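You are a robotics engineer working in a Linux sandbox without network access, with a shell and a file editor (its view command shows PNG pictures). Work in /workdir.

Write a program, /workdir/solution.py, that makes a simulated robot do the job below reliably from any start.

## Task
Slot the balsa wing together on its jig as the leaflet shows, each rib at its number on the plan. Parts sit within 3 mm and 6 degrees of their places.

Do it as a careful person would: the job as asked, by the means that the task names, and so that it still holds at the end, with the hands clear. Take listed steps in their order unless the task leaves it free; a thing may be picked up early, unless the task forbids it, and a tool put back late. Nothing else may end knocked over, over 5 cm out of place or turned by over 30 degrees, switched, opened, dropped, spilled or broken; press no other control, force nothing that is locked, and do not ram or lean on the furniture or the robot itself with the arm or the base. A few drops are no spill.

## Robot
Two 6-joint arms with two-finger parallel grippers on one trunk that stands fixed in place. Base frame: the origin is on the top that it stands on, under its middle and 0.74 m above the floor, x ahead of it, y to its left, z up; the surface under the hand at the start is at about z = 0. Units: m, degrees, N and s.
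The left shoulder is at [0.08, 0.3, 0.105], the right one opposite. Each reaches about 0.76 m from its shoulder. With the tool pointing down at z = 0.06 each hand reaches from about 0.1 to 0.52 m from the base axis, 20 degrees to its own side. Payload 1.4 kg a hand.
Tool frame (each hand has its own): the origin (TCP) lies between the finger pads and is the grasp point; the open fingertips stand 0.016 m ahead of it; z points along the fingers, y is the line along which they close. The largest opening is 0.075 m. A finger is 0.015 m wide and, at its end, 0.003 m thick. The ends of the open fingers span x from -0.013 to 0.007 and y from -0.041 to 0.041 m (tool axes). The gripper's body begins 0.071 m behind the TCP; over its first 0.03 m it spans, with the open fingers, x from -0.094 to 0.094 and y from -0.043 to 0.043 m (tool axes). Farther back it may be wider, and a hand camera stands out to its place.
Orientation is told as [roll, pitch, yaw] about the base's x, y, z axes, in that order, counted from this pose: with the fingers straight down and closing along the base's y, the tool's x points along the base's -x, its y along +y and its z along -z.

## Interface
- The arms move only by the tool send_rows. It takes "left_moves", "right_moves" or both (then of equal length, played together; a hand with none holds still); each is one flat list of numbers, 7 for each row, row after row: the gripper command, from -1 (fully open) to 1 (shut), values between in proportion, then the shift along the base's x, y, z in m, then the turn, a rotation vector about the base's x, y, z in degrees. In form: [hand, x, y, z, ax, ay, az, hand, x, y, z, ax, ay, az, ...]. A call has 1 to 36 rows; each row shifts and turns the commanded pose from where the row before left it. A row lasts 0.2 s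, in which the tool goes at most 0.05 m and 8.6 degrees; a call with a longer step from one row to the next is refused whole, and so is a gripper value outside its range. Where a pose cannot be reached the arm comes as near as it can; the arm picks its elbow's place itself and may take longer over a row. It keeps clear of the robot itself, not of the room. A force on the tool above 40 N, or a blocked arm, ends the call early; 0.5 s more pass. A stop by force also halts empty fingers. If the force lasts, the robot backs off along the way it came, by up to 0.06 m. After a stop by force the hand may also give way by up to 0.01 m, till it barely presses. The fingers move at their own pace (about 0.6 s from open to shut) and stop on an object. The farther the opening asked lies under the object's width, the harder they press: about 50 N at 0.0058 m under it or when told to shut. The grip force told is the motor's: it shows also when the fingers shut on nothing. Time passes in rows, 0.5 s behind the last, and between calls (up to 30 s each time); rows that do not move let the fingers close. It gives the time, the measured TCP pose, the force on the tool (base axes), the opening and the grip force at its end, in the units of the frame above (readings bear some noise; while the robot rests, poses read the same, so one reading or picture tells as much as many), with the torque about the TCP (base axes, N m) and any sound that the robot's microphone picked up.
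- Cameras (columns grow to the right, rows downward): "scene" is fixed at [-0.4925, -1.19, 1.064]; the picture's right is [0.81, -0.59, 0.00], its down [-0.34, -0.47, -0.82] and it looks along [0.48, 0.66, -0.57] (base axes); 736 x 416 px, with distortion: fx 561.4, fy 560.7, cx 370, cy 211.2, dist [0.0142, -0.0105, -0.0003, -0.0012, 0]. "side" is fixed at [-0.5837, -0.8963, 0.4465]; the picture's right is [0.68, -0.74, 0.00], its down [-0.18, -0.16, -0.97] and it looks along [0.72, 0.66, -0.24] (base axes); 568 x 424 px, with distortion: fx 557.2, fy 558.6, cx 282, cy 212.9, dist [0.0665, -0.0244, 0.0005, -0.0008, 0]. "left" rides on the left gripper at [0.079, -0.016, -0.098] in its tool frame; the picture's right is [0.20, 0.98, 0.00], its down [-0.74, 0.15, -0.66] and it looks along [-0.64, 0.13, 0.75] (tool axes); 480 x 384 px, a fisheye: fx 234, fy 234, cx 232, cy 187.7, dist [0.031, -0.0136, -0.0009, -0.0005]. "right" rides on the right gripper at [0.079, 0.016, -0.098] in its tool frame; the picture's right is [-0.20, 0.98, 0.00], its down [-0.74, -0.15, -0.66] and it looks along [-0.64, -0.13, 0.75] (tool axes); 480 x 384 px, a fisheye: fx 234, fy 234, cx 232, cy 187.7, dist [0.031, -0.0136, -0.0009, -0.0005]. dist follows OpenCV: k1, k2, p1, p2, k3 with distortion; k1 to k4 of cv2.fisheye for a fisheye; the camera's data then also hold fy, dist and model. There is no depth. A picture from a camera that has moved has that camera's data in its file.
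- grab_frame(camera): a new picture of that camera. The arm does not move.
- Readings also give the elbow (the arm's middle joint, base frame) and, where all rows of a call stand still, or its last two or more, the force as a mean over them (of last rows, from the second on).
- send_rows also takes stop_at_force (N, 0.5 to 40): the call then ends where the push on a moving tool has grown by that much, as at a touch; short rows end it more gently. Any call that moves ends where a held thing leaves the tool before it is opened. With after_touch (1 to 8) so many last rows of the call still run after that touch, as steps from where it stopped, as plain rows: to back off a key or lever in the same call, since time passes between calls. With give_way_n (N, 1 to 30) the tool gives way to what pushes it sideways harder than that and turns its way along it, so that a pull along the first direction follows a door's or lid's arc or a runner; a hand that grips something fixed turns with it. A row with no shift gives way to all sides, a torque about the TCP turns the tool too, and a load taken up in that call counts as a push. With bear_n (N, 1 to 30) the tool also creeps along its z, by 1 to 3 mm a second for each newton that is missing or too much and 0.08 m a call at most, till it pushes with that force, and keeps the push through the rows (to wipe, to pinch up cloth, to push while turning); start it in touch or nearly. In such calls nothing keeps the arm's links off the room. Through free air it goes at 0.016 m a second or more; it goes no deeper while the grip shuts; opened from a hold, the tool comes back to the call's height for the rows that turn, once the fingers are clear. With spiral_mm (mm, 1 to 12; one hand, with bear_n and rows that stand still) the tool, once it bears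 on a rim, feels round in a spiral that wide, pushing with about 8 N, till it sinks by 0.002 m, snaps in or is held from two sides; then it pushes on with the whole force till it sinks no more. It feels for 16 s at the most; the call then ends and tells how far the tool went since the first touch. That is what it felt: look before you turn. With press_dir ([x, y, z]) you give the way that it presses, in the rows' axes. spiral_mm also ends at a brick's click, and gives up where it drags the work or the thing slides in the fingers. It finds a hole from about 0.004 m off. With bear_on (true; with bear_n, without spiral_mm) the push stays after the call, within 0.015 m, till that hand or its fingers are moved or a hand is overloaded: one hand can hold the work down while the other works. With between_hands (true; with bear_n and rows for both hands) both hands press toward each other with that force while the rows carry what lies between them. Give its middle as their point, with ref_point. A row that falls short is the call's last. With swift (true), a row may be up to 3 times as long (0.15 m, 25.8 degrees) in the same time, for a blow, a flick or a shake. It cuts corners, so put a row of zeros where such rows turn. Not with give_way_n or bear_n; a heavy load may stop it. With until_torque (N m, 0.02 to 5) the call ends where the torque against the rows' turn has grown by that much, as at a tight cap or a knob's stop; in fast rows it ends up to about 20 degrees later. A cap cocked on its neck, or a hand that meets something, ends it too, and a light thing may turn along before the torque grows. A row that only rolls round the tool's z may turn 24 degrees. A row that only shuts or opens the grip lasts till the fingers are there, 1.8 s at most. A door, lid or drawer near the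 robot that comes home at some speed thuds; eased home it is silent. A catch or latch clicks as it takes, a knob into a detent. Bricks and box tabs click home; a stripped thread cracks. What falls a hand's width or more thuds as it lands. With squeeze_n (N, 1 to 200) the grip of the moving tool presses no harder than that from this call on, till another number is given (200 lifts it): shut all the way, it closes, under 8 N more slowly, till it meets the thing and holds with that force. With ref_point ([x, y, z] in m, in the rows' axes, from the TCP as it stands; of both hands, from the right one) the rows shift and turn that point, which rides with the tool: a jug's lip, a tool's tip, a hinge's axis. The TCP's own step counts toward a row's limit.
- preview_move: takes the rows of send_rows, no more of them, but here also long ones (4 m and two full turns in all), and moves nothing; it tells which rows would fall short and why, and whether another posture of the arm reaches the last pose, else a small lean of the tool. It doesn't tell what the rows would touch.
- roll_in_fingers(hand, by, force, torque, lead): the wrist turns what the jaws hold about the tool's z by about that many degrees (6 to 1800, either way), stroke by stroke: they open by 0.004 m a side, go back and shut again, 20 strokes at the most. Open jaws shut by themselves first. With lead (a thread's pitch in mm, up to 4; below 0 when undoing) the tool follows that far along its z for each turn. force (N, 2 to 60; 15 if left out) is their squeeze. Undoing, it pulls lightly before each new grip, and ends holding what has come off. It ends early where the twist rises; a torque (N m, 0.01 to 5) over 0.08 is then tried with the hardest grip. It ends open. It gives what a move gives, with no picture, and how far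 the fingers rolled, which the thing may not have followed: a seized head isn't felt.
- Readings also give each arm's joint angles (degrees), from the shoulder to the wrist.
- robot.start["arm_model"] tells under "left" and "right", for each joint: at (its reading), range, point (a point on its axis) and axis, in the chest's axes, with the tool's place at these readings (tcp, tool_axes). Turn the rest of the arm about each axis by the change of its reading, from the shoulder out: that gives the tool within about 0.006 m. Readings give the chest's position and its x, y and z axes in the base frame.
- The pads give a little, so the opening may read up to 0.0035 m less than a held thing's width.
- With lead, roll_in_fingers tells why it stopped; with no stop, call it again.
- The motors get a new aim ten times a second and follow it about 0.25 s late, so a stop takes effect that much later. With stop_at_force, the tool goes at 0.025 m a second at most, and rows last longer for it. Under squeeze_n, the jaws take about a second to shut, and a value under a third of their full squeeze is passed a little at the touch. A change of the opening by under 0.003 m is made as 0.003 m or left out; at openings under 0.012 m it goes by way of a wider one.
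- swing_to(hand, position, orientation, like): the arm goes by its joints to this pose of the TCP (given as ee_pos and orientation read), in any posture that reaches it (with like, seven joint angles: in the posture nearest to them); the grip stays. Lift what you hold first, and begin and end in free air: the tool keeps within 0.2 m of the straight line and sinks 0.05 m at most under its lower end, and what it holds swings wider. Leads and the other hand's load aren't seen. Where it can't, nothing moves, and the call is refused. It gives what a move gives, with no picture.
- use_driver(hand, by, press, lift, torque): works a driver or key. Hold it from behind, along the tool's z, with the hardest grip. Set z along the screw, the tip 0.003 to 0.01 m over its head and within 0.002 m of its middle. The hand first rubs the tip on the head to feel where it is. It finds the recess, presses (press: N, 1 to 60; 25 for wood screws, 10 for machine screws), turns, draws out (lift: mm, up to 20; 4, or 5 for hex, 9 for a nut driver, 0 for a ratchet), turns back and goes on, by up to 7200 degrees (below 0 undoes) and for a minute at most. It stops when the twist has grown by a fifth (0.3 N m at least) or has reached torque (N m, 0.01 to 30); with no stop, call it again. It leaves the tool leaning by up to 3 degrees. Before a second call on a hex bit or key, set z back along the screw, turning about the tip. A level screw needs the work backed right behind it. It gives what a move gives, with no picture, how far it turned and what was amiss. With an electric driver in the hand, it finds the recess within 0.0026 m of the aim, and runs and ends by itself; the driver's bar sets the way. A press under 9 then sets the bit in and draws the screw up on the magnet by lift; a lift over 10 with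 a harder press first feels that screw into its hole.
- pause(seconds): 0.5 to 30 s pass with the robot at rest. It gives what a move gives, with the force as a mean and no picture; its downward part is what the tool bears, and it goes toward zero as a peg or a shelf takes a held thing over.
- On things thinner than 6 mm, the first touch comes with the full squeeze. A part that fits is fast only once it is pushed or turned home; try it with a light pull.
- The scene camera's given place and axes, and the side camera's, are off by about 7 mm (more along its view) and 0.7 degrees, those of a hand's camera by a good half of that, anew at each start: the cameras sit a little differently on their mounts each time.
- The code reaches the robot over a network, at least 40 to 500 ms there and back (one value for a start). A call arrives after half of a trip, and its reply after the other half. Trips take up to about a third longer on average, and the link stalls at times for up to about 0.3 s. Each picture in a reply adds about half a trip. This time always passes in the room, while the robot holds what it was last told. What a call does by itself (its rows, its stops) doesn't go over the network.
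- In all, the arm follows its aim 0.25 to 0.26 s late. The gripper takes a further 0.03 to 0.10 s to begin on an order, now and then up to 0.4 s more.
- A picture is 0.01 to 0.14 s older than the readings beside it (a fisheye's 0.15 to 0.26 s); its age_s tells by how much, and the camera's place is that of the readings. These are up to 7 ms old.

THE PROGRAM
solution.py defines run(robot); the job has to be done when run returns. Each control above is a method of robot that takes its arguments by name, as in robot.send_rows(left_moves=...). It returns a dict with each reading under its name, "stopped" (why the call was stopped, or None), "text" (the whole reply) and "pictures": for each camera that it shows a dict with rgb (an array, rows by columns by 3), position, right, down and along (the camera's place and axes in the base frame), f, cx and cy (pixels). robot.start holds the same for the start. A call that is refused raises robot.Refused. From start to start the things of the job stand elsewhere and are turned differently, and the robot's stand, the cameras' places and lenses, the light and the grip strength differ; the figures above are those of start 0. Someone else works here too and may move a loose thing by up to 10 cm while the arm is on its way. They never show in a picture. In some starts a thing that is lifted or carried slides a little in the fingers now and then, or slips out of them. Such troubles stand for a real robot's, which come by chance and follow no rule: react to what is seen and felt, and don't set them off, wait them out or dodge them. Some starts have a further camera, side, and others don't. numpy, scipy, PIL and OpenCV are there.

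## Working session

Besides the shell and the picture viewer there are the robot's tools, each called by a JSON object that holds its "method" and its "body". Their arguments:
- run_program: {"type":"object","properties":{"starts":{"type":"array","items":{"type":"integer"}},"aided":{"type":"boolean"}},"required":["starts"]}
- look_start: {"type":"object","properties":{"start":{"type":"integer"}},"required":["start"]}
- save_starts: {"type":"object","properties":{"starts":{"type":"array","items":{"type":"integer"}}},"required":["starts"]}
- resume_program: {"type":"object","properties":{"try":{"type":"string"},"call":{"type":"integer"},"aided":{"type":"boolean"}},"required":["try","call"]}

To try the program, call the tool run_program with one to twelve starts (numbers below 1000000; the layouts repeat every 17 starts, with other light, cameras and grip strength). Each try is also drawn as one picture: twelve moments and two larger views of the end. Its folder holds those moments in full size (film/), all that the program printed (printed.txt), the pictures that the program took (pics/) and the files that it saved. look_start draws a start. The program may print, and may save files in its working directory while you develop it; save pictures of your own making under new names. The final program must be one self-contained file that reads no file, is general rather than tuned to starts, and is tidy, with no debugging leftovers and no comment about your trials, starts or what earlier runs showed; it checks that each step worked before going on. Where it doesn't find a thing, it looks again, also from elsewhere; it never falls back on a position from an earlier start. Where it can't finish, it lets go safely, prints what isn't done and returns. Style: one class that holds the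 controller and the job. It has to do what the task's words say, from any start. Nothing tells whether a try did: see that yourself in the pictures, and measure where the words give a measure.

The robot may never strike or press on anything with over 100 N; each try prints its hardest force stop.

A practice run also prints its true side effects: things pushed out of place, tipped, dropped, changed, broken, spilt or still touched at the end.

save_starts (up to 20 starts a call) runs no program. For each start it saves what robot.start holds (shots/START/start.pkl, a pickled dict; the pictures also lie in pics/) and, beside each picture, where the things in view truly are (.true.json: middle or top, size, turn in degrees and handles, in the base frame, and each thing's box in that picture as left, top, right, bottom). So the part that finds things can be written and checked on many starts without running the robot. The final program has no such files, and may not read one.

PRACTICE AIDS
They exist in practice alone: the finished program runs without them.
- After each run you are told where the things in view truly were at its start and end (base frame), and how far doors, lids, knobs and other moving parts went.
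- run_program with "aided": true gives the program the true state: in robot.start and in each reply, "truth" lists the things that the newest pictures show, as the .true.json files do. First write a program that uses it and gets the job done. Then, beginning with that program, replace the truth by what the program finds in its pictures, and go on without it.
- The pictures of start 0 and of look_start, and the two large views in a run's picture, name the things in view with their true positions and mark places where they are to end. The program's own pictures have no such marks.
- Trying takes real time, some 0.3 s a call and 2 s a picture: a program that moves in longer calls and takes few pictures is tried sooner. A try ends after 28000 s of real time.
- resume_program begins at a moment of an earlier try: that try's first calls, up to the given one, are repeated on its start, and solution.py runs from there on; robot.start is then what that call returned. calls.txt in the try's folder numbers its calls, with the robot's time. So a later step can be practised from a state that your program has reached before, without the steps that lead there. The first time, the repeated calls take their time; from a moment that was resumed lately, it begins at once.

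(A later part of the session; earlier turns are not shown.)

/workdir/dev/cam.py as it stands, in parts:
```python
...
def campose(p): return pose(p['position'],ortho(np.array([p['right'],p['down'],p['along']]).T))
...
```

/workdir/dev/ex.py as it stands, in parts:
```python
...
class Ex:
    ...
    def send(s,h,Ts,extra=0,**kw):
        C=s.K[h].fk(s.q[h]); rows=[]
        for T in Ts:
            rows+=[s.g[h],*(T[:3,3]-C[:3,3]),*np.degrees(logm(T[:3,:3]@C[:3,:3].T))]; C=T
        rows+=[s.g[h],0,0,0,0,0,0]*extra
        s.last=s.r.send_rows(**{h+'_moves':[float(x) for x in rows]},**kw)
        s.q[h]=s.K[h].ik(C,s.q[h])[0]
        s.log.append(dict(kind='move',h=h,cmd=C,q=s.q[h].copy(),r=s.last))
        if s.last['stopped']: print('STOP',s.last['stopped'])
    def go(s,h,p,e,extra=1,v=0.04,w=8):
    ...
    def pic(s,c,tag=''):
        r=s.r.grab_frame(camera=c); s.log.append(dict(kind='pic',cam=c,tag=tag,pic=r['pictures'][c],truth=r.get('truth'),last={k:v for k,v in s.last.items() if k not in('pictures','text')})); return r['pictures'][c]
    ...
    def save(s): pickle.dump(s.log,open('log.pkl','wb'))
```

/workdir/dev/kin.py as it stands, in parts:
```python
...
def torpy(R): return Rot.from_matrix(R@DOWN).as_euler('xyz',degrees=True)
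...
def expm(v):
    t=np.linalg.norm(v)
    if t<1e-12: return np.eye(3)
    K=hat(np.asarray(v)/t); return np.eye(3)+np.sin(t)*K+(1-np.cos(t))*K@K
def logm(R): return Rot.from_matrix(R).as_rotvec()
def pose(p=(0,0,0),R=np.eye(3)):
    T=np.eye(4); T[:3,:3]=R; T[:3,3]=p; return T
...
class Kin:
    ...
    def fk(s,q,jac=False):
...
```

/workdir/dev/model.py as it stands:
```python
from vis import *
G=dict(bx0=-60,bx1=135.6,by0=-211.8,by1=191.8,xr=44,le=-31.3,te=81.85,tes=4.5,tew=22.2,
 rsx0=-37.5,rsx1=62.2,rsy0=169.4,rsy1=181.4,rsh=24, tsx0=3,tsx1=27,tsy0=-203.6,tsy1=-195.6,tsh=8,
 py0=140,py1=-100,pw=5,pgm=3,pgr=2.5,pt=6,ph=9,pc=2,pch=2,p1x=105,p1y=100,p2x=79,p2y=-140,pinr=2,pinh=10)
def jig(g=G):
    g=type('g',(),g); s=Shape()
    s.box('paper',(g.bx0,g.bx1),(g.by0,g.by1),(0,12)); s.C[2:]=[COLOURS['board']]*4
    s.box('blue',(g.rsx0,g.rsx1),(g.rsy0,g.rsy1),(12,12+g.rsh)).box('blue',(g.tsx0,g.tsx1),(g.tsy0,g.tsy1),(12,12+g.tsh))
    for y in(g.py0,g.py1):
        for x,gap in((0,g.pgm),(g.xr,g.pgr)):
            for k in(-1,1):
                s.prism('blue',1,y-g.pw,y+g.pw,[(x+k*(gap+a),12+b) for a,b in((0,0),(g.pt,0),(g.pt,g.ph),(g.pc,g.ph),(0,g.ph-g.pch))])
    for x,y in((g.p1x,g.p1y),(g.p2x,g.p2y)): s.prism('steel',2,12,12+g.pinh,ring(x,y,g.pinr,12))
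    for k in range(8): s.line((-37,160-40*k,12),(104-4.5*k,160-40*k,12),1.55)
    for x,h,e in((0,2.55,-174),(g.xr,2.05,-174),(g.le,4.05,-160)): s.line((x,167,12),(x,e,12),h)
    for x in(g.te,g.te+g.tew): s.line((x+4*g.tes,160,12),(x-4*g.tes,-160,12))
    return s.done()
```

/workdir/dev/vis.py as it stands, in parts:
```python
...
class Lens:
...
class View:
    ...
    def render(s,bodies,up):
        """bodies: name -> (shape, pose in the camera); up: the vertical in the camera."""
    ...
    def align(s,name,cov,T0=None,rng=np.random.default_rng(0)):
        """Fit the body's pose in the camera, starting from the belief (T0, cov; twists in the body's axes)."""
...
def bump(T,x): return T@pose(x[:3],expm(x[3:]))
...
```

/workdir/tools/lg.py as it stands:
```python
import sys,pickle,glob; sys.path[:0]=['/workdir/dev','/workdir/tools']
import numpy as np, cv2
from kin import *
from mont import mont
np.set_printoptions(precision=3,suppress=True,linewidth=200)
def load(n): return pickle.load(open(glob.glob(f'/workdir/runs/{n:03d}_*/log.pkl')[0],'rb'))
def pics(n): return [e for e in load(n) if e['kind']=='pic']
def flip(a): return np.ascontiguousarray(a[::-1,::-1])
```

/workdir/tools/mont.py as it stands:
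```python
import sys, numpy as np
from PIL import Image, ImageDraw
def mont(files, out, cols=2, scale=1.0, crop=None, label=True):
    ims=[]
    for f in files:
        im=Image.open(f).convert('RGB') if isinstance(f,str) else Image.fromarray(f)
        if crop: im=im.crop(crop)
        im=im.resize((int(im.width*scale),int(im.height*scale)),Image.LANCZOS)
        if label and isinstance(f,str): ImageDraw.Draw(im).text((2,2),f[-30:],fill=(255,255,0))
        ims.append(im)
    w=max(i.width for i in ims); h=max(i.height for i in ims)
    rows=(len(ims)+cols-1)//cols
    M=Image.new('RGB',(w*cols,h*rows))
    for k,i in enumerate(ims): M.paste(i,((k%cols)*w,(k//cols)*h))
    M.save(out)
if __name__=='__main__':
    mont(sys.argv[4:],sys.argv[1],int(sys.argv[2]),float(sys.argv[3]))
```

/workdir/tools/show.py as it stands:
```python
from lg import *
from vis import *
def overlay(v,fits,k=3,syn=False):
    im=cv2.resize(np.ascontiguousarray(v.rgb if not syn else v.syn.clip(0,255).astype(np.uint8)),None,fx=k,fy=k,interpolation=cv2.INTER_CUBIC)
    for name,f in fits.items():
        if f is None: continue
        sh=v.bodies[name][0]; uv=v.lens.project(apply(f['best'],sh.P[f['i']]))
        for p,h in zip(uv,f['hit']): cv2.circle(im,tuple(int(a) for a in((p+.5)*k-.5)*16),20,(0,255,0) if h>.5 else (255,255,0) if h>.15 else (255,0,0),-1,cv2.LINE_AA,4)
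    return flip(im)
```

View /workdir/v/a.png

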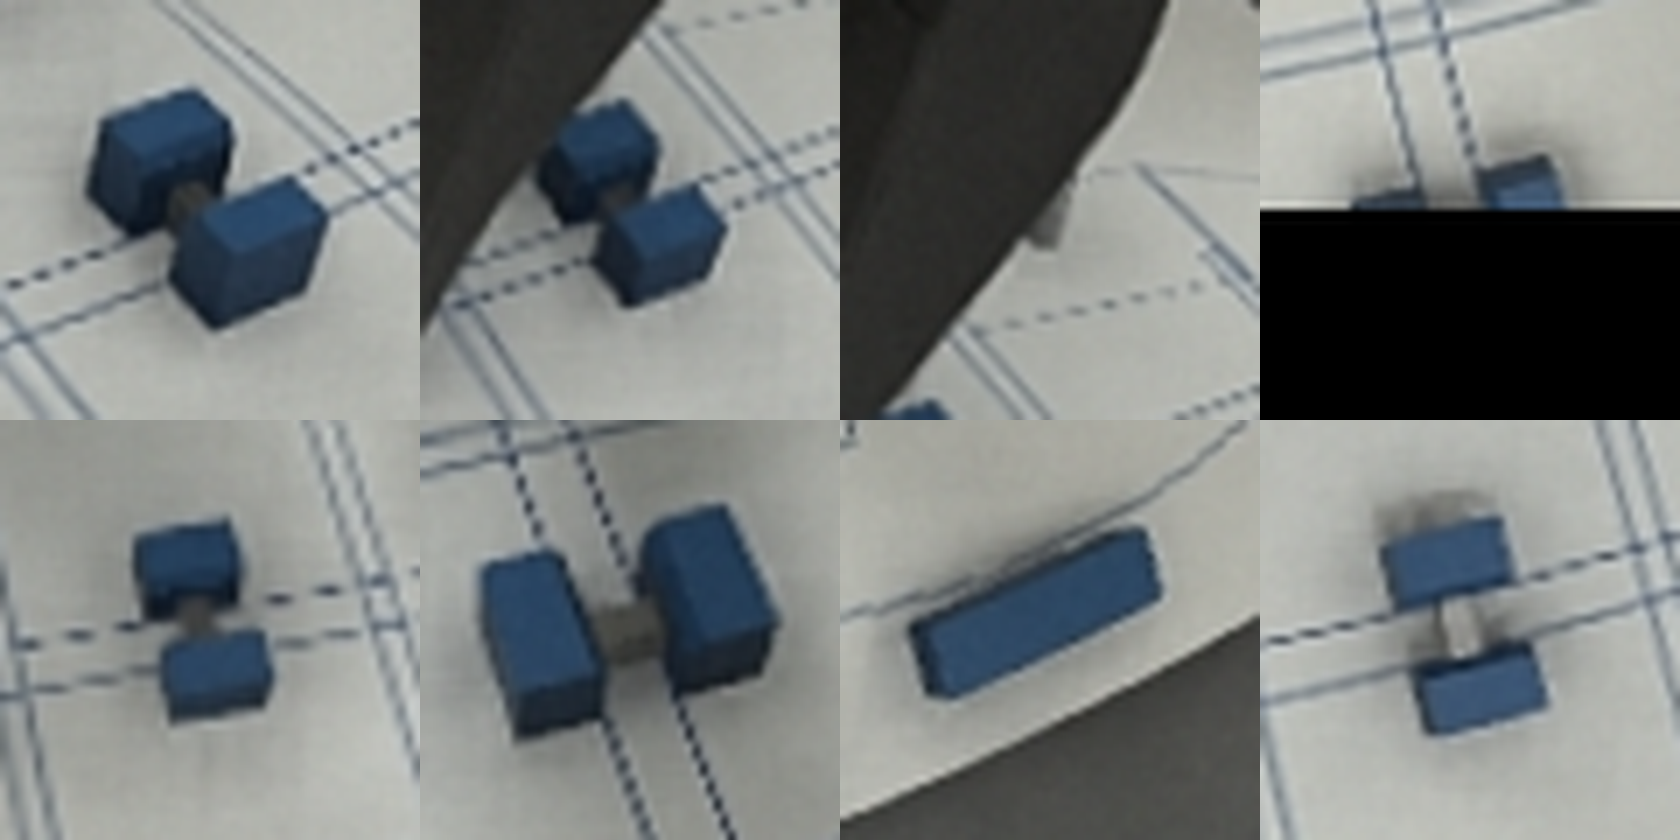

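```bash
cd /workdir; cat > /tmp/d.py <<'E'
import sys,time; sys.path.insert(0,'/workdir/tools')
from ba import *
from scipy.optimize import least_squares
LG=load(3); st=LG[0]['r']; P=pics(3); T,g,M,X,Q=pickle.load(open('/tmp/T3.pkl','rb')); Cs=pickle.load(open('/tmp/C3.pkl','rb'))
K={h:Kin(st,h) for h in('left','right')}
use=[i for i in Cs if i not in(12,18,49,62,50)]
cmd={};k=0
for e in LG:
    if e['kind']=='move': last=e
    if e['kind']=='pic': cmd[k]=last; k+=1
def dq(i,x):
    h=P[i]['cam']; y=x[:6] if h=='left' else x[6:12]
    Tt=pose([.265+x[12],-.01+x[13],0],expm([0,0,x[14]]))@inv(Cs[i])@inv(bump(X[h],y)); F,J,_=K[h].fk(Q[i],True)
    return J,np.r_[Tt[:3,3]-F[:3,3],logm(Tt[:3,:3]@F[:3,:3].T)]
def f(x):
    o=[]
    for i in use:
        J,e=dq(i,x); o.append(np.linalg.solve(J,e)-(x[15:21] if P[i]['cam']=='left' else x[21:27]))
    return np.r_[np.concatenate(o)/.003,x[:12]/np.array(([.003]*3+[.006]*3)*2),x[12:]/.05]
r=least_squares(f,np.zeros(27),x_scale=.01,loss='soft_l1'); x=r.x
print(x[:12]*1e3,x[12:15]*1e3,np.degrees(x[15:]))
np.set_printoptions(precision=2,formatter={'float':'{:6.2f}'.format})
for i in use:
    J,e=dq(i,x); print(i,P[i]['cam'][0],np.degrees(Q[i]).round().astype(int).tolist(),'\t',np.degrees(np.linalg.solve(J,e)),np.degrees(cmd[i]['q']-Q[i]))
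E
OMP_NUM_THREADS=1 python3 /tmp/d.py
```

```text
[-1.319  3.98   1.43  -1.226  5.122  7.15   0.807  5.176 -1.909 -2.827  3.72   2.943] [ 3.713  6.31  22.322] [-0.696  0.375  0.566  1.5    1.596 -1.608  1.759  0.453 -0.141 -1.148  0.342  1.48 ]
10 r [22, 22, 98, 71, 86, 21] 	 [  1.86   0.19   0.11  -1.12   0.21   1.39] [  4.86 -17.56  16.95 -12.80   5.30   5.81]
11 r [18, 38, 72, 80, 86, 18] 	 [  1.86   0.08   0.11  -1.75   0.08   1.67] [  3.20 -18.61  23.69 -18.03   4.90   3.26]
13 r [26, 50, 51, 88, 85, 25] 	 [  1.79   0.31  -0.11  -1.13   0.32   1.00] [  2.24  -9.71  13.01 -15.13   6.00   3.06]
14 r [30, 34, 80, 76, 85, 29] 	 [  1.74   0.45  -0.17  -0.70   0.37   1.46] [  2.81  -7.74   7.05 -11.49   6.84   3.60]
15 r [36, 20, 99, 69, 84, 35] 	 [  1.71   0.60  -0.16  -1.13   0.41   1.37] [  3.51  -6.75   4.30  -8.84   8.02   4.34]
16 r [46, 33, 81, 73, 82, 46] 	 [  1.77   0.57  -0.22  -1.49   0.54   1.36] [  3.18  -5.09   3.83  -7.43   9.83   4.06]
17 r [39, 49, 54, 85, 83, 39] 	 [  1.63   0.50  -0.35  -1.47   0.36   1.70] [  2.58  -7.36   8.86 -11.34   9.35   2.52]
19 r [32, 33, 75, 63, 94, 31] 	 [  1.73   0.33   0.06  -0.47   0.26   1.41] [ -6.43  -5.74   9.94 -20.35   7.45  -8.08]
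20 r [42, 51, 49, 87, 92, -27] 	 [  1.45   0.52  -0.27  -0.98   0.37   1.73] [-12.81  -9.99  14.29 -18.34  -8.84 -13.11]
21 r [17, 22, 98, 61, 78, 86] 	 [  1.90   0.58  -0.29  -0.79   0.22   1.11] [ -2.32  10.75 -20.74   9.58  17.27  -1.71]
22 r [56, 16, 107, 70, 96, -32] 	 [  1.62   0.59   0.00  -1.16   0.22   2.04] [-21.65  -9.98   6.16 -10.96  -8.62 -22.91]
23 r [62, 28, 89, 75, 96, -28] 	 [  1.63   0.45   0.11  -1.67   0.41   1.33] [-17.70 -12.89  12.69 -14.61  -7.87 -17.88]
24 r [58, 43, 65, 84, 96, -31] 	 [  1.59   0.53  -0.07  -1.53   0.22   1.61] [-15.09 -12.61  15.41 -17.07  -8.20 -16.22]
25 r [61, 47, 58, 87, 96, -29] 	 [  1.69   0.72  -0.25  -1.08   0.43   1.35] [ -5.26 -11.26  13.70 -17.08  -7.36  -5.31]
26 r [60, 41, 64, 87, 96, -29] 	 [  1.78   0.71  -0.14  -1.08   0.30   1.59] [ -9.66 -18.91  12.77  -8.27  -7.73 -10.67]
27 r [49, 13, 112, 49, 83, -39] 	 [  1.98   0.09  -0.10  -0.70   0.83   1.50] [-15.25 -12.61   5.44  -3.12 -16.24 -13.42]
28 r [47, 13, 112, 38, 100, 44] 	 [  1.75   0.47  -0.74  -1.54   0.60   0.82] [ -1.61 -14.67   7.72   2.97   9.16  -2.35]
29 r [38, 26, 94, 56, 86, 42] 	 [  2.19   0.21  -0.19  -0.60  -0.30   1.79] [ -3.48 -13.80  10.51 -16.24  19.47 -11.03]
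30 r [34, 37, 69, 84, 82, 34] 	 [  1.91   0.35  -0.15  -1.65   0.55   1.68] [ -2.84 -13.42   4.87  -4.11   9.42  -2.72]
47 l [30, 6, 112, 59, 91, 30] 	 [ -0.53   0.13   0.68   1.82   1.34  -1.86] [  0.16   0.04  -0.02  -0.21   0.46   0.56]
48 l [24, 21, 94, 62, 91, 24] 	 [ -0.49   0.05   0.76   1.27   1.57  -1.27] [  0.15   0.13  -0.10   0.35   0.12  -0.29]
51 l [35, 29, 83, 66, 91, 35] 	 [ -0.65   0.46   0.36   2.09   1.57  -1.66] [  0.19  -0.39   0.13  -0.47   0.42   0.57]
52 l [42, 17, 100, 62, 92, 41] 	 [ -0.61   0.57   0.41   1.91   1.58  -1.70] [  0.15  -0.31   0.11  -0.42   0.47   0.52]
53 l [50, 27, 85, 65, 92, 49] 	 [ -0.73   0.49   0.46   1.29   1.67  -1.85] [ -0.04   0.33  -0.33   0.45   0.45   0.38]
54 l [42, 41, 62, 74, 92, 42] 	 [ -0.79   0.37   0.47   1.43   1.71  -1.37] [  0.21   0.22   0.00   0.27   0.18  -0.27]
55 l [38, 8, 110, 60, 88, -52] 	 [ -0.79   0.34   0.64   1.48   1.58  -0.93] [ -0.11  -0.04   0.05  -0.55  -0.39  -0.55]
56 l [45, 14, 103, 60, 88, -46] 	 [ -0.92   0.29   0.61   1.40   1.55  -1.78] [ -0.17   0.40  -0.49   0.39  -0.15   0.35]
57 l [43, 30, 81, 67, 88, -47] 	 [ -0.80   0.40   0.44   1.24   1.52  -1.64] [ -0.13   0.63  -0.64   0.45  -0.22  -0.36]
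58 l [56, 35, 72, 70, 88, -35] 	 [ -0.94   0.56   0.38   1.58   1.54  -2.05] [  0.00   0.25  -0.25   0.31   0.18   0.54]
59 l [50, 22, 77, 79, 88, -40] 	 [ -0.67   0.56   0.46   1.43   1.64  -1.36] [ -0.04  -0.04  -0.11   0.27  -0.02  -0.38]
60 l [34, 0, 116, 48, 68, -52] 	 [ -0.67   0.26   0.83   1.82   2.12  -1.37] [ -0.20   0.15  -0.07  -0.82  -0.78  -0.49]
61 l [42, -5, 122, 42, 108, 38] 	 [ -0.72   0.48   0.72   1.65   1.41  -2.14] [  0.23   0.22  -0.16  -0.27   0.66   0.74]
63 l [31, 24, 74, 79, 92, 31] 	 [ -0.30  -0.00   0.87   0.93   2.06  -1.35] [  0.12   0.32  -0.24   0.48  -0.11   0.34]
```

```bash
cd /workdir; python3 - <<'E'
import sys; sys.path.insert(0,'tools')
from lg import *
LG=load(3); n=0
for e in LG:
    if e['kind']=='move' and e['h']=='right':
        r=e['r']; print(e['cmd'][:3,3],torpy(e['cmd'][:3,:3]).round(),np.degrees(e['q']).round(),r['right_ee_pos'],r['right_orientation'],r['right_joint angles'],[ (k,r[k]) for k in r if not k.startswith(('left_','right_','chest','truth','text','pictures','stopped','right joints'))]); n+=1
        if n>12: break
E
```

```text
[ 0.48  -0.31   0.065] [-0. -3.  0.] [-1. 43. 59. 75. 90. -1.] [0.4797, -0.3085, 0.0665] [0.4, -2.8, -0.5] [-1.3, 43.0, 0.0, 58.4, 75.8, 89.6, -0.8] [('time_s', 1.4)]
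[ 0.4   -0.31   0.065] [-0. -3.  0.] [-2. 23. 90. 64. 90. -2.] [0.3982, -0.308, 0.0636] [0.3, -2.3, -0.4] [-1.4, 23.2, 0.0, 90.2, 64.3, 89.6, -1.0] [('time_s', 3.1)]
[ 0.32  -0.31   0.065] [-0. -3.  0.] [ -2.   6. 112.  59.  90.  -2.] [0.3183, -0.3082, 0.0649] [0.3, -2.5, -0.3] [-1.7, 5.9, 0.0, 111.7, 59.9, 89.6, -1.4] [('time_s', 4.8)]
[ 0.24  -0.31   0.065] [-0. -3.  0.] [ -3. -12. 129.  60.  90.  -3.] [0.2406, -0.308, 0.0655] [0.3, -3.1, -0.4] [-2.4, -11.9, 0.0, 128.3, 60.4, 89.6, -2.0] [('time_s', 6.4)]
[ 0.2  -0.31  0.08] [ -0. -25.   0.] [ -5. -47. 144.  58.  88.  -5.] [0.2237, -0.3101, 0.0763] [0.0, -10.4, -0.3] [-3.3, -23.9, 0.0, 133.6, 60.0, 89.5, -3.0] [('time_s', 7.7), ('right hand out of reach, approached as far as the arm can', "row 2 (row 2: the arm would meet the robot's body; short by 0.014 m and 7.0 degrees)")]
[ 0.3  -0.31  0.08] [  0. -25.   0.] [ -3. -20. 132.  43.  89.  -2.] [0.3223, -0.3104, 0.0755] [0.0, -10.4, 0.4] [-2.2, -1.1, 0.0, 116.1, 54.6, 89.5, -2.5] [('time_s', 9.3)]
[ 0.4  -0.31  0.08] [ -0. -25.  -0.] [ -2.   3. 113.  39.  89.  -2.] [0.4253, -0.3097, 0.0768] [0.1, -11.2, 0.4] [-1.5, 20.2, 0.0, 90.7, 57.8, 89.5, -1.8] [('time_s', 11.0)]
[ 0.42 -0.28  0.07] [-0. -0. 90.] [ 10.  21.  92.  67.  90. -80.] [0.4447, -0.2784, 0.0659] [-0.2, 13.4, 88.9] [14.9, 30.7, 0.0, 82.3, 70.6, 103.0, -73.6] [('time_s', 14.4)]
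[ 0.35 -0.28  0.07] [-0. -0. 90.] [ 12.   7. 110.  63.  90. -78.] [0.3733, -0.2791, 0.0647] [1.1, 14.1, 90.4] [18.2, 16.9, 0.0, 102.6, 65.9, 103.0, -71.4] [('time_s', 15.9)]
[ 0.28 -0.28  0.07] [-0. -0. 90.] [ 16.  -8. 125.  63.  90. -74.] [0.3035, -0.2802, 0.0656] [0.8, 14.4, 90.4] [23.0, 3.3, 0.0, 118.8, 64.3, 103.0, -66.6] [('time_s', 17.4)]
[ 0.3  -0.25  0.1 ] [ 0. -0. -0.] [ 10.   4. 106.  70.  90.  10.] [0.3253, -0.2516, 0.095] [-0.4, 13.7, 0.5] [8.2, 21.9, 0.0, 89.2, 82.5, 88.5, 7.5] [('time_s', 20.9)]
[ 0.28 -0.17  0.06] [ 0. -3. -0.] [ 27.   4. 115.  58.  91.  27.] [0.304, -0.1712, 0.0548] [-0.3, 11.6, 0.6] [22.2, 21.7, 0.0, 97.9, 71.3, 86.0, 21.1] [('time_s', 22.3)]
[ 0.36 -0.17  0.06] [ 0. -3. -0.] [21. 20. 96. 62. 91. 21.] [0.3862, -0.1682, 0.0548] [0.5, 10.7, -0.2] [18.0, 38.2, 0.0, 72.3, 79.6, 86.2, 18.0] [('time_s', 24.0)]
```

```bash
cd /workdir; cat >> dev/ex.py <<'E'
    def joints(s,h,qs,extra=0,**kw): s.send(h,[s.K[h].fk(q) for q in qs],extra,**kw)
E
sed -i "s/        if s.last\['stopped'\]: print('STOP',s.last\['stopped'\])/        if s.last['stopped'] or 'out of reach' in s.last['text']: print('STOP',s.last['stopped'],[l for l in s.last['text'].split(chr(10)) if 'reach' in l])/" dev/ex.py
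cat > solution.py <<'E'
import sys; sys.path.insert(0,'/workdir/dev')
from ex import *
def run(robot):
    c=Ex(robot); R='right'; L='left'; rng=np.random.default_rng(0)
    try:
        c.go(R,[0.32,-0.09,0.05],[0,0,0]); c.pic(R,'first'); q0=c.q[R].copy()
        for a in [-1.5,-1.2,-.9,-.6,-.3,0,.3,.6,.9,1.2,1.5,1.2,.9,.6,.3,0,-.3,-.6,-.9,-1.2,-1.5]:
            c.joints(R,[q0+np.radians(a)*np.array([.5,.5,-.5,1,1,1])]); c.pic(R,'tri')
        for per,n,amp in((1,10,1.),(1,14,1.6),(2,10,1.)):
            for k in range(6):
                c.joints(R,[q0+np.radians(rng.choice([-1,1],6)*[1,1,1,2,2,2])],1)
                A=np.radians([.5,.8,.8,1.3,1.3,1.3])*amp
                c.joints(R,[q0+A*(1-i/n)*(-1)**i for i in range(n+1) for _ in range(per)]); c.pic(R,f'dith{per}_{n}')
        c.last=robot.pause(seconds=3); c.pic(R,'pause')
        for k in range(8):
            c.joints(R,[q0+np.radians(rng.choice([-1,1],6)*[1,1,1,2,2,2])],1); c.joints(R,[(c.q[R]+q0)/2,q0]); c.pic(R,'plain')
        c.last=robot.pause(seconds=3); c.pic(R,'pause')
    finally: c.save()
E
```

```text
(no output)
```

{"method": "run_program", "body": {"starts": [3,11,12]}}

```text
start 3: the program crashed; ended at 51 s after 64 calls; force stops 0; side effects: none; picture: runs/004_start3/film.png
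truly, at the start (base frame, m): number one rib middle [0.388, -0.329, 0.018], turned 180.0 degrees; number two rib middle [0.289, -0.326, 0.018], turned -180.0 degrees; number three rib middle [0.454, -0.324, 0.018], turned 180.0 degrees; number four rib middle [0.223, -0.322, 0.018], turned -180.0 degrees; number five rib middle [0.355, -0.32, 0.018], turned -180.0 degrees; number six rib middle [0.487, -0.317, 0.018], turned -180.0 degrees; number seven rib middle [0.256, -0.315, 0.018], turned -180.0 degrees; number eight rib middle [0.421, -0.313, 0.018], turned -180.0 degrees; number nine rib middle [0.322, -0.311, 0.018], turned -180.0 degrees; main spar middle [0.381, 0.222, 0.019], turned 0.0 degrees; rear spar middle [0.381, 0.254, 0.018], turned 0.0 degrees; trailing edge strip middle [0.38, 0.372, 0.016], turned 6.0 degrees; leading edge dowel middle [0.383, 0.286, 0.016], turned 0.0 degrees; top spar middle [0.383, 0.32, 0.016], turned 0.0 degrees; wing tip block middle [0.452, -0.12, 0.008], turned 4.0 degrees; black gear middle [0.343, -0.51, 0.019], turned -90.0 degrees
truly, at the end (base frame, m): number one rib middle [0.388, -0.329, 0.018], turned 180.0 degrees; number two rib middle [0.289, -0.326, 0.018], turned -180.0 degrees; number three rib middle [0.454, -0.324, 0.018], turned 180.0 degrees; number four rib middle [0.223, -0.322, 0.018], turned -180.0 degrees; number five rib middle [0.355, -0.32, 0.018], turned -180.0 degrees; number six rib middle [0.487, -0.317, 0.018], turned -180.0 degrees; number seven rib middle [0.256, -0.315, 0.018], turned -180.0 degrees; number eight rib middle [0.421, -0.313, 0.018], turned -180.0 degrees; number nine rib middle [0.322, -0.311, 0.018], turned -180.0 degrees; main spar middle [0.381, 0.222,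 0.019], turned 0.0 degrees; rear spar middle [0.381, 0.254, 0.018], turned 0.0 degrees; trailing edge strip middle [0.38, 0.372, 0.016], turned 6.0 degrees; leading edge dowel middle [0.383, 0.286, 0.016], turned 0.0 degrees; top spar middle [0.383, 0.32, 0.016], turned 0.0 degrees; wing tip block middle [0.452, -0.12, 0.008], turned 4.0 degrees; wing leaflet middle [0.624, -0.036, 0.133], turned -89.0 degrees
Traceback (most recent call last):
  File "solution.py", line 13, in run
    c.joints(R,[q0+A*(1-i/n)*(-1)**i for i in range(n+1) for _ in range(per)]); c.pic(R,f'dith{per}_{n}')
    ~~~~~~~~^^^^^^^^^^^^^^^^^^^^^^^^^^^^^^^^^^^^^^^^^^^^^^^^^^^^^^^^^^^^^^^^^^
  File "/workdir/dev/ex.py", line 38, in joints
    def joints(s,h,qs,extra=0,**kw): s.send(h,[s.K[h].fk(q) for q in qs],extra,**kw)
                                     ~~~~~~^^^^^^^^^^^^^^^^^^^^^^^^^^^^^^^^^^^^^^^^^
  File "/workdir/dev/ex.py", line 15, in send
    s.last=s.r.send_rows(**{h+'_moves':[float(x) for x in rows]},**kw)
           ~~~~~~~~~~~~~^^^^^^^^^^^^^^^^^^^^^^^^^^^^^^^^^^^^^^^^^^^^^^
Refused: row 1 steps farther than a row can; nothing moved

start 11: the program crashed; ended at 58 s after 64 calls; force stops 0; side effects: none; picture: runs/004_start11/film.png
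truly, at the start (base frame, m): number one rib middle [0.388, -0.329, 0.018], turned 180.0 degrees; number two rib middle [0.289, -0.326, 0.018], turned -180.0 degrees; number three rib middle [0.454, -0.324, 0.018], turned 180.0 degrees; number four rib middle [0.223, -0.322, 0.018], turned -180.0 degrees; number five rib middle [0.355, -0.32, 0.018], turned -180.0 degrees; number six rib middle [0.487, -0.317, 0.018], turned -180.0 degrees; number seven rib middle [0.256, -0.315, 0.018], turned -180.0 degrees; number eight rib middle [0.421, -0.313, 0.018], turned -180.0 degrees; number nine rib middle [0.322, -0.311, 0.018], turned -180.0 degrees; main spar middle [0.381, 0.222, 0.019], turned 0.0 degrees; rear spar middle [0.381, 0.254, 0.018], turned 0.0 degrees; trailing edge strip middle [0.38, 0.372, 0.016], turned 6.0 degrees; leading edge dowel middle [0.383, 0.286, 0.016], turned 0.0 degrees; top spar middle [0.383, 0.32, 0.016], turned 0.0 degrees; wing tip block middle [0.451, -0.07, 0.008], turned 160.0 degrees; black gear middle [0.343, -0.51, 0.019], turned -90.0 degrees
truly, at the end (base frame, m): number one rib middle [0.388, -0.329, 0.018], turned 180.0 degrees; number two rib middle [0.289, -0.326, 0.018], turned -180.0 degrees; number three rib middle [0.454, -0.324, 0.018], turned 180.0 degrees; number four rib middle [0.223, -0.322, 0.018], turned -180.0 degrees; number five rib middle [0.355, -0.32, 0.018], turned -180.0 degrees; number six rib middle [0.487, -0.317, 0.018], turned -180.0 degrees; number seven rib middle [0.256, -0.315, 0.018], turned -180.0 degrees; number eight rib middle [0.421, -0.313, 0.018], turned -180.0 degrees; number nine rib middle [0.322, -0.311, 0.018], turned -180.0 degrees; main spar middle [0.381, 0.222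, 0.019], turned 0.0 degrees; rear spar middle [0.381, 0.254, 0.018], turned 0.0 degrees; trailing edge strip middle [0.38, 0.372, 0.016], turned 6.0 degrees; leading edge dowel middle [0.383, 0.286, 0.016], turned 0.0 degrees; top spar middle [0.383, 0.32, 0.016], turned 0.0 degrees; wing tip block middle [0.451, -0.07, 0.008], turned 160.0 degrees; wing leaflet middle [0.615, -0.008, 0.133], turned -89.0 degrees
Traceback (most recent call last):
  File "solution.py", line 13, in run
    c.joints(R,[q0+A*(1-i/n)*(-1)**i for i in range(n+1) for _ in range(per)]); c.pic(R,f'dith{per}_{n}')
    ~~~~~~~~^^^^^^^^^^^^^^^^^^^^^^^^^^^^^^^^^^^^^^^^^^^^^^^^^^^^^^^^^^^^^^^^^^
  File "/workdir/dev/ex.py", line 38, in joints
    def joints(s,h,qs,extra=0,**kw): s.send(h,[s.K[h].fk(q) for q in qs],extra,**kw)
                                     ~~~~~~^^^^^^^^^^^^^^^^^^^^^^^^^^^^^^^^^^^^^^^^^
  File "/workdir/dev/ex.py", line 15, in send
    s.last=s.r.send_rows(**{h+'_moves':[float(x) for x in rows]},**kw)
           ~~~~~~~~~~~~~^^^^^^^^^^^^^^^^^^^^^^^^^^^^^^^^^^^^^^^^^^^^^^
Refused: row 1 steps farther than a row can; nothing moved

start 12: the program crashed; ended at 46 s after 64 calls; force stops 0; side effects: none; picture: runs/004_start12/film.png
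truly, at the start (base frame, m): number one rib middle [0.388, -0.329, 0.018], turned 180.0 degrees; number two rib middle [0.289, -0.326, 0.018], turned -180.0 degrees; number three rib middle [0.454, -0.324, 0.018], turned 180.0 degrees; number four rib middle [0.223, -0.322, 0.018], turned -180.0 degrees; number five rib middle [0.355, -0.32, 0.018], turned -180.0 degrees; number six rib middle [0.487, -0.317, 0.018], turned -180.0 degrees; number seven rib middle [0.256, -0.315, 0.018], turned -180.0 degrees; number eight rib middle [0.421, -0.313, 0.018], turned -180.0 degrees; number nine rib middle [0.322, -0.311, 0.018], turned -180.0 degrees; main spar middle [0.381, 0.222, 0.019], turned 0.0 degrees; rear spar middle [0.381, 0.254, 0.018], turned 0.0 degrees; trailing edge strip middle [0.38, 0.372, 0.016], turned 6.0 degrees; leading edge dowel middle [0.383, 0.286, 0.016], turned 0.0 degrees; top spar middle [0.383, 0.32, 0.016], turned 0.0 degrees; wing tip block middle [0.459, -0.022, 0.008], turned -6.0 degrees; black gear middle [0.343, -0.51, 0.019], turned -90.0 degrees
truly, at the end (base frame, m): number one rib middle [0.388, -0.329, 0.018], turned 180.0 degrees; number two rib middle [0.289, -0.326, 0.018], turned -180.0 degrees; number three rib middle [0.454, -0.324, 0.018], turned 180.0 degrees; number four rib middle [0.223, -0.322, 0.018], turned -180.0 degrees; number five rib middle [0.355, -0.32, 0.018], turned -180.0 degrees; number six rib middle [0.487, -0.317, 0.018], turned -180.0 degrees; number seven rib middle [0.256, -0.315, 0.018], turned -180.0 degrees; number eight rib middle [0.421, -0.313, 0.018], turned -180.0 degrees; number nine rib middle [0.322, -0.311, 0.018], turned -180.0 degrees; main spar middle [0.381, 0.222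, 0.019], turned 0.0 degrees; rear spar middle [0.381, 0.254, 0.018], turned 0.0 degrees; trailing edge strip middle [0.38, 0.372, 0.016], turned 6.0 degrees; leading edge dowel middle [0.383, 0.286, 0.016], turned 0.0 degrees; top spar middle [0.383, 0.32, 0.016], turned 0.0 degrees; wing tip block middle [0.459, -0.022, 0.008], turned -6.0 degrees; wing leaflet middle [0.614, -0.007, 0.133], turned -89.0 degrees
Traceback (most recent call last):
  File "solution.py", line 13, in run
    c.joints(R,[q0+A*(1-i/n)*(-1)**i for i in range(n+1) for _ in range(per)]); c.pic(R,f'dith{per}_{n}')
    ~~~~~~~~^^^^^^^^^^^^^^^^^^^^^^^^^^^^^^^^^^^^^^^^^^^^^^^^^^^^^^^^^^^^^^^^^^
  File "/workdir/dev/ex.py", line 38, in joints
    def joints(s,h,qs,extra=0,**kw): s.send(h,[s.K[h].fk(q) for q in qs],extra,**kw)
                                     ~~~~~~^^^^^^^^^^^^^^^^^^^^^^^^^^^^^^^^^^^^^^^^^
  File "/workdir/dev/ex.py", line 15, in send
    s.last=s.r.send_rows(**{h+'_moves':[float(x) for x in rows]},**kw)
           ~~~~~~~~~~~~~^^^^^^^^^^^^^^^^^^^^^^^^^^^^^^^^^^^^^^^^^^^^^^
Refused: row 1 steps farther than a row can; nothing moved
```

```bash
cd /workdir; for d in runs/004*; do stat -c '%y %n' $d/solution.py $d/log.pkl; done
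python3 - <<'E'
import re
s=open('/workdir/dev/model.py').read()
s=s.replace("def jig(g=G):","G.update(bx0=-59.8,bx1=135.4,by0=-211.5,by1=191.6,xr=46,le=-31.27,te=81.85,tes=4.50,tew=22.15,rsx0=-38,rsx1=62,rsy0=168.7,rsy1=180.2,rsh=22,tsx0=2,tsx1=28,tsy0=-203.1,tsy1=-194.9,tsh=5.8,py0=140,py1=-100,pw=5,pgm=2.75,pgr=2.3,pt=6.4,ph=8,pc=1.3,pch=1.3,p1x=106.1,p1y=100,p2x=79.1,p2y=-140,pinr=2.45,pinh=10.1)\ndef jig(g=G):")
open('/workdir/dev/model.py','w').write(s)
E
cat > /tmp/e.py <<'E'
import sys,time; sys.path.insert(0,'/workdir/tools')
from ba import *
from model import *
T,g,M,X,Q=pickle.load(open('/tmp/T3.pkl','rb')); S=jig(); J=pose([0.2687,-0.004,0],expm([0,0,.022]))
np.set_printoptions(precision=2,formatter={'float':'{:5.2f}'.format})
for s in (3,12):
    LG=pickle.load(open(f'/workdir/runs/004_start{s}/log.pkl','rb')); K=Kin(LG[0]['r'],'right'); rows=[]
    for e in LG:
        if e['kind']=='move': mv=e
        if e['kind']!='pic': continue
        p=e['pic']; lens=Lens(p); v=View(p,lens,.9,M['right']); C=inv(campose(p))@J
        for rep in range(3):
            v.render({'jig':(S,C)},C[:3,2]); Ad=np.eye(6); Ad[:3,3:]=hat(inv(C)[:3,3])
            f=v.align('jig',Ad@np.diag([.007]*3+[.03]*3)**2@Ad.T*(1 if rep==0 else .1)); C=f['best']
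        qr=K.ik(campose(p)@inv(X['right']),mv['q'])[0]; qt=K.ik(J@inv(C)@inv(X['right']),mv['q'])[0]
        q1=K.ik(pose(mv['r']['right_ee_pos'],rpy(*mv['r']['right_orientation'])),mv['q'])[0]
        rows.append((e['tag'],mv['q'],qr,qt,q1,f['match'],mv['r']['right_contact_force']))
    q0=rows[0][1]; off=np.mean([r[3]-r[2] for r in rows],0); print(s,np.degrees(off))
    for t,qc,qr,qt,q1,m,F in rows[::1 if s==3 else 2]: print(t[:5].ljust(5),'%5.2f'%np.degrees(qc-q0)[5],np.degrees(qr-q0),np.degrees(qt-q0-off),(K.fk(qt-off)-K.fk(q0))[:3,3]*1e3,'%.2f'%abs(np.degrees(q1-qr)).max(),F)
E
OMP_NUM_THREADS=1 python3 /tmp/e.py
```

```text
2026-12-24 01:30:37.591304893 +0000 runs/004_start11/solution.py
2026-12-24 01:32:10.329616354 +0000 runs/004_start11/log.pkl
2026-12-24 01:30:37.751306725 +0000 runs/004_start12/solution.py
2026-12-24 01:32:01.125616768 +0000 runs/004_start12/log.pkl
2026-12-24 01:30:34.851714300 +0000 runs/004_start3/solution.py
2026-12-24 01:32:02.449616708 +0000 runs/004_start3/log.pkl
3 [ 1.50  0.54 -1.46 -0.00  0.31  1.28]
first  0.00 [-0.11 -0.00  0.24 -0.03 -0.58 -0.65] [-0.11  0.09  0.16  0.21 -0.72 -0.97] [-2.24 -0.57 -0.61] 0.12 [4.3, 2.7, -0.1]
tri   -1.50 [-0.67 -0.31  0.36 -1.00 -0.89 -1.11] [-0.49 -0.21  0.33 -0.59 -0.67 -0.97] [ 1.49 -0.81 -0.13] 0.21 [2.2, 2.6, 0.5]
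tri   -1.20 [-0.62 -0.46  0.65 -1.23 -0.92 -1.07] [-0.52 -0.42  0.66 -1.17 -0.83 -1.05] [ 2.11 -0.09 -0.43] 0.14 [3.0, 2.4, 0.2]
tri   -0.90 [-0.49 -0.41  0.47 -1.21 -0.86 -1.06] [-0.52 -0.44  0.47 -1.21 -0.83 -1.05] [ 3.02  0.53  0.29] 0.10 [-1.2, -1.1, -0.4]
tri   -0.60 [-0.39 -0.36  0.33 -0.94 -0.82 -1.06] [-0.52 -0.43  0.38 -1.06 -0.84 -1.05] [ 2.91  0.46  0.69] 0.15 [-3.1, -2.9, -0.2]
tri   -0.30 [-0.23 -0.28  0.22 -0.75 -0.69 -0.78] [-0.41 -0.41  0.34 -0.82 -0.80 -0.81] [ 1.91  0.60  0.89] 0.22 [-2.6, -3.0, -0.2]
tri   -0.00 [-0.06  0.06 -0.42  0.02 -0.47 -0.51] [-0.22 -0.05 -0.28 -0.25 -0.63 -0.56] [ 1.88  1.54  1.44] 0.25 [-3.6, -3.1, -0.3]
tri    0.30 [ 0.08  0.01 -0.14 -0.06 -0.30 -0.24] [-0.15 -0.03 -0.17 -0.10 -0.47 -0.36] [ 0.88  0.90  0.94] 0.14 [1.4, 1.7, 0.8]
tri    0.60 [ 0.22  0.27 -0.37  0.50  0.02  0.07] [-0.02  0.20 -0.32  0.27 -0.18 -0.08] [ 0.06  0.47  0.34] 0.27 [-3.4, -2.6, -0.9]
tri    0.90 [ 0.40  0.25 -0.30  0.46  0.66  0.43] [ 0.20  0.23 -0.36  0.43  0.39  0.31] [-0.21  0.14  0.19] 0.24 [-1.3, -1.2, 0.3]
tri    1.20 [ 0.48  0.29 -0.35  0.61  0.80  0.70] [ 0.30  0.23 -0.37  0.54  0.63  0.62] [-0.53  0.03  0.16] 0.21 [-2.6, -1.9, 0.5]
tri    1.50 [ 0.61  0.63 -0.70  1.16  0.99  0.99] [ 0.43  0.58 -0.68  0.99  0.85  0.97] [-1.15 -0.03 -0.40] 0.24 [-1.4, -1.6, -0.5]
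tri    1.20 [ 0.62  0.78 -1.03  1.36  1.00  1.02] [ 0.43  0.70 -0.96  1.19  0.86  0.98] [-0.69  0.28  0.08] 0.29 [-3.6, -2.5, -1.2]
tri    0.90 [ 0.45  0.77 -0.89  1.34  0.90  0.96] [ 0.44  0.73 -0.82  1.27  0.87  0.99] [-1.61 -0.34 -0.50] 0.23 [-0.1, -0.9, -0.1]
tri    0.60 [ 0.43  0.63 -0.58  1.04  0.86  0.99] [ 0.43  0.73 -0.67  1.13  0.86  0.99] [-1.77 -0.46 -1.16] 0.12 [3.4, 3.1, 1.1]
tri    0.30 [ 0.17  0.51 -0.43  0.62  0.68  0.68] [ 0.31  0.68 -0.61  0.86  0.81  0.74] [-0.71 -0.60 -1.28] 0.21 [3.0, 2.5, 0.2]
tri    0.00 [ 0.09  0.55 -0.48  0.58  0.67  0.61] [ 0.29  0.55 -0.39  0.55  0.74  0.71] [-0.46 -0.35 -1.53] 0.30 [0.1, -0.3, -1.2]
tri   -0.30 [ 0.09  0.28 -0.31  0.29  0.48  0.48] [ 0.22  0.32 -0.26  0.26  0.56  0.52] [ 0.08  0.04 -0.85] 0.27 [2.9, 3.2, -0.4]
tri   -0.60 [-0.33  0.13 -0.01 -0.20 -0.17 -0.04] [-0.18  0.21 -0.07 -0.08  0.03  0.08] [ 1.11 -0.56 -0.95] 0.13 [2.7, 2.4, -0.9]
tri   -0.90 [-0.32 -0.07  0.20 -0.66 -0.39 -0.23] [-0.19 -0.02  0.23 -0.54 -0.26 -0.17] [ 1.16  0.22 -0.96] 0.16 [4.3, 3.9, -0.2]
tri   -1.20 [-0.52 -0.29  0.36 -0.94 -0.73 -0.73] [-0.32 -0.23  0.30 -0.82 -0.58 -0.61] [ 1.95  0.62 -0.10] 0.19 [3.3, 2.8, 0.9]
tri   -1.50 [-0.68 -0.25  0.23 -0.90 -0.93 -1.13] [-0.54 -0.27  0.27 -0.89 -0.81 -1.05] [ 2.82  0.14  0.32] 0.14 [-1.6, -1.2, -1.0]
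dith1  0.00 [-0.06  0.15 -0.25  0.05 -0.13 -0.40] [-0.06  0.17 -0.26 -0.02 -0.14 -0.34] [ 1.01  0.49  0.03] 0.17 [-0.2, 0.3, -0.1]
dith1  0.00 [-0.21  0.22 -0.39  0.16  0.24 -0.12] [-0.18  0.16 -0.37  0.11  0.32 -0.11] [ 2.24 -0.94  0.43] 0.16 [-2.9, -1.6, -0.8]
dith1  0.00 [-0.08  0.22 -0.36  0.14  0.33 -0.12] [-0.01  0.18 -0.43  0.16  0.41 -0.11] [ 1.88 -0.35  0.50] 0.11 [-1.3, 0.1, 0.5]
dith1 -0.00 [-0.22  0.32 -0.32  0.29  0.23 -0.40] [-0.11  0.29 -0.33  0.28  0.31 -0.36] [ 1.17 -1.39 -0.35] 0.13 [-2.6, -1.9, -1.2]
dith1  0.00 [-0.17  0.26 -0.28  0.18  0.21 -0.08] [-0.08  0.30 -0.34  0.19  0.30 -0.04] [ 1.34 -0.76 -0.42] 0.08 [3.2, 1.4, 1.2]
dith1  0.00 [-0.08  0.39 -0.20  0.24 -0.23 -0.01] [-0.01  0.48 -0.20  0.21 -0.24 -0.01] [-0.63  0.33 -1.67] 0.18 [3.9, 3.4, -0.6]
12 [ 0.24  3.29 -3.77  3.97  0.07 -1.49]
first  0.00 [ 0.15 -0.13  0.72 -0.07 -0.70 -0.32] [ 0.14 -0.02  0.68  0.14 -0.86 -0.69] [-5.31 -0.18 -1.87] 0.14 [4.0, 2.5, -0.6]
tri   -1.20 [-0.50 -0.54  1.14 -1.34 -0.95 -0.95] [-0.36 -0.50  1.16 -1.25 -0.88 -0.93] [-0.39 -0.42 -1.88] 0.08 [2.5, 3.2, 0.1]
tri   -0.60 [-0.38 -0.50  0.87 -1.23 -0.86 -0.95] [-0.36 -0.51  0.86 -1.26 -0.87 -0.93] [ 0.95  0.47 -0.76] 0.11 [-1.0, -0.7, -1.2]
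tri   -0.00 [-0.02 -0.20  0.21 -0.39 -0.58 -0.40] [-0.25 -0.31  0.31 -0.63 -0.75 -0.52] [ 0.80  0.99  0.50] 0.10 [-3.5, -2.4, -0.5]
tri    0.60 [ 0.20  0.05 -0.07  0.23  0.07  0.14] [-0.04 -0.02 -0.03  0.09 -0.14  0.01] [-0.28  0.04  0.33] 0.09 [-3.1, -2.9, -1.5]
tri    1.20 [ 0.50  0.41 -0.58  0.97  0.76  0.75] [ 0.26  0.38 -0.58  0.84  0.53  0.61] [-0.77 -0.10  0.38] 0.13 [1.9, 1.5, 1.2]
tri    1.20 [ 0.62  0.47 -0.51  0.99  0.88  1.03] [ 0.36  0.38 -0.43  0.84  0.77  0.92] [-1.43 -0.43 -0.30] 0.12 [1.6, 0.4, 1.6]
tri    0.60 [ 0.35  0.46 -0.57  0.91  0.80  0.91] [ 0.37  0.38 -0.49  0.85  0.78  0.94] [-1.22 -0.26 -0.11] 0.13 [-3.0, -2.0, -1.1]
tri    0.00 [ 0.10 -0.07  0.38  0.12  0.64  0.41] [ 0.23  0.21  0.12  0.39  0.77  0.53] [-1.57 -1.80 -1.66] 0.11 [3.4, 2.7, 1.0]
tri   -0.60 [-0.34 -0.17  0.45 -0.44 -0.00 -0.22] [-0.19 -0.13  0.46 -0.23  0.11 -0.11] [-0.19 -1.93 -1.14] 0.13 [3.4, 3.3, 0.2]
tri   -1.20 [-0.56 -0.32  0.76 -0.91 -0.64 -0.61] [-0.43 -0.31  0.85 -0.87 -0.56 -0.54] [ 0.25 -1.29 -1.70] 0.13 [0.9, -0.1, -0.3]
dith1  0.00 [-0.15 -0.06  0.16 -0.20 -0.29 -0.13] [-0.04 -0.01 -0.01 -0.21 -0.31 -0.12] [ 0.39  1.01  0.06] 0.22 [2.8, 2.5, -0.6]
dith1  0.00 [-0.19  0.21 -0.13 -0.01  0.16 -0.01] [-0.15  0.19 -0.21 -0.00  0.24  0.01] [ 1.68 -0.73 -0.41] 0.12 [-0.6, -0.4, 0.9]
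dith1  0.00 [-0.15 -0.07  0.07 -0.07  0.13  0.03] [-0.06 -0.12  0.05 -0.11  0.22  0.08] [ 0.86 -0.53  0.34] 0.10 [-2.8, -2.3, -0.1]
```

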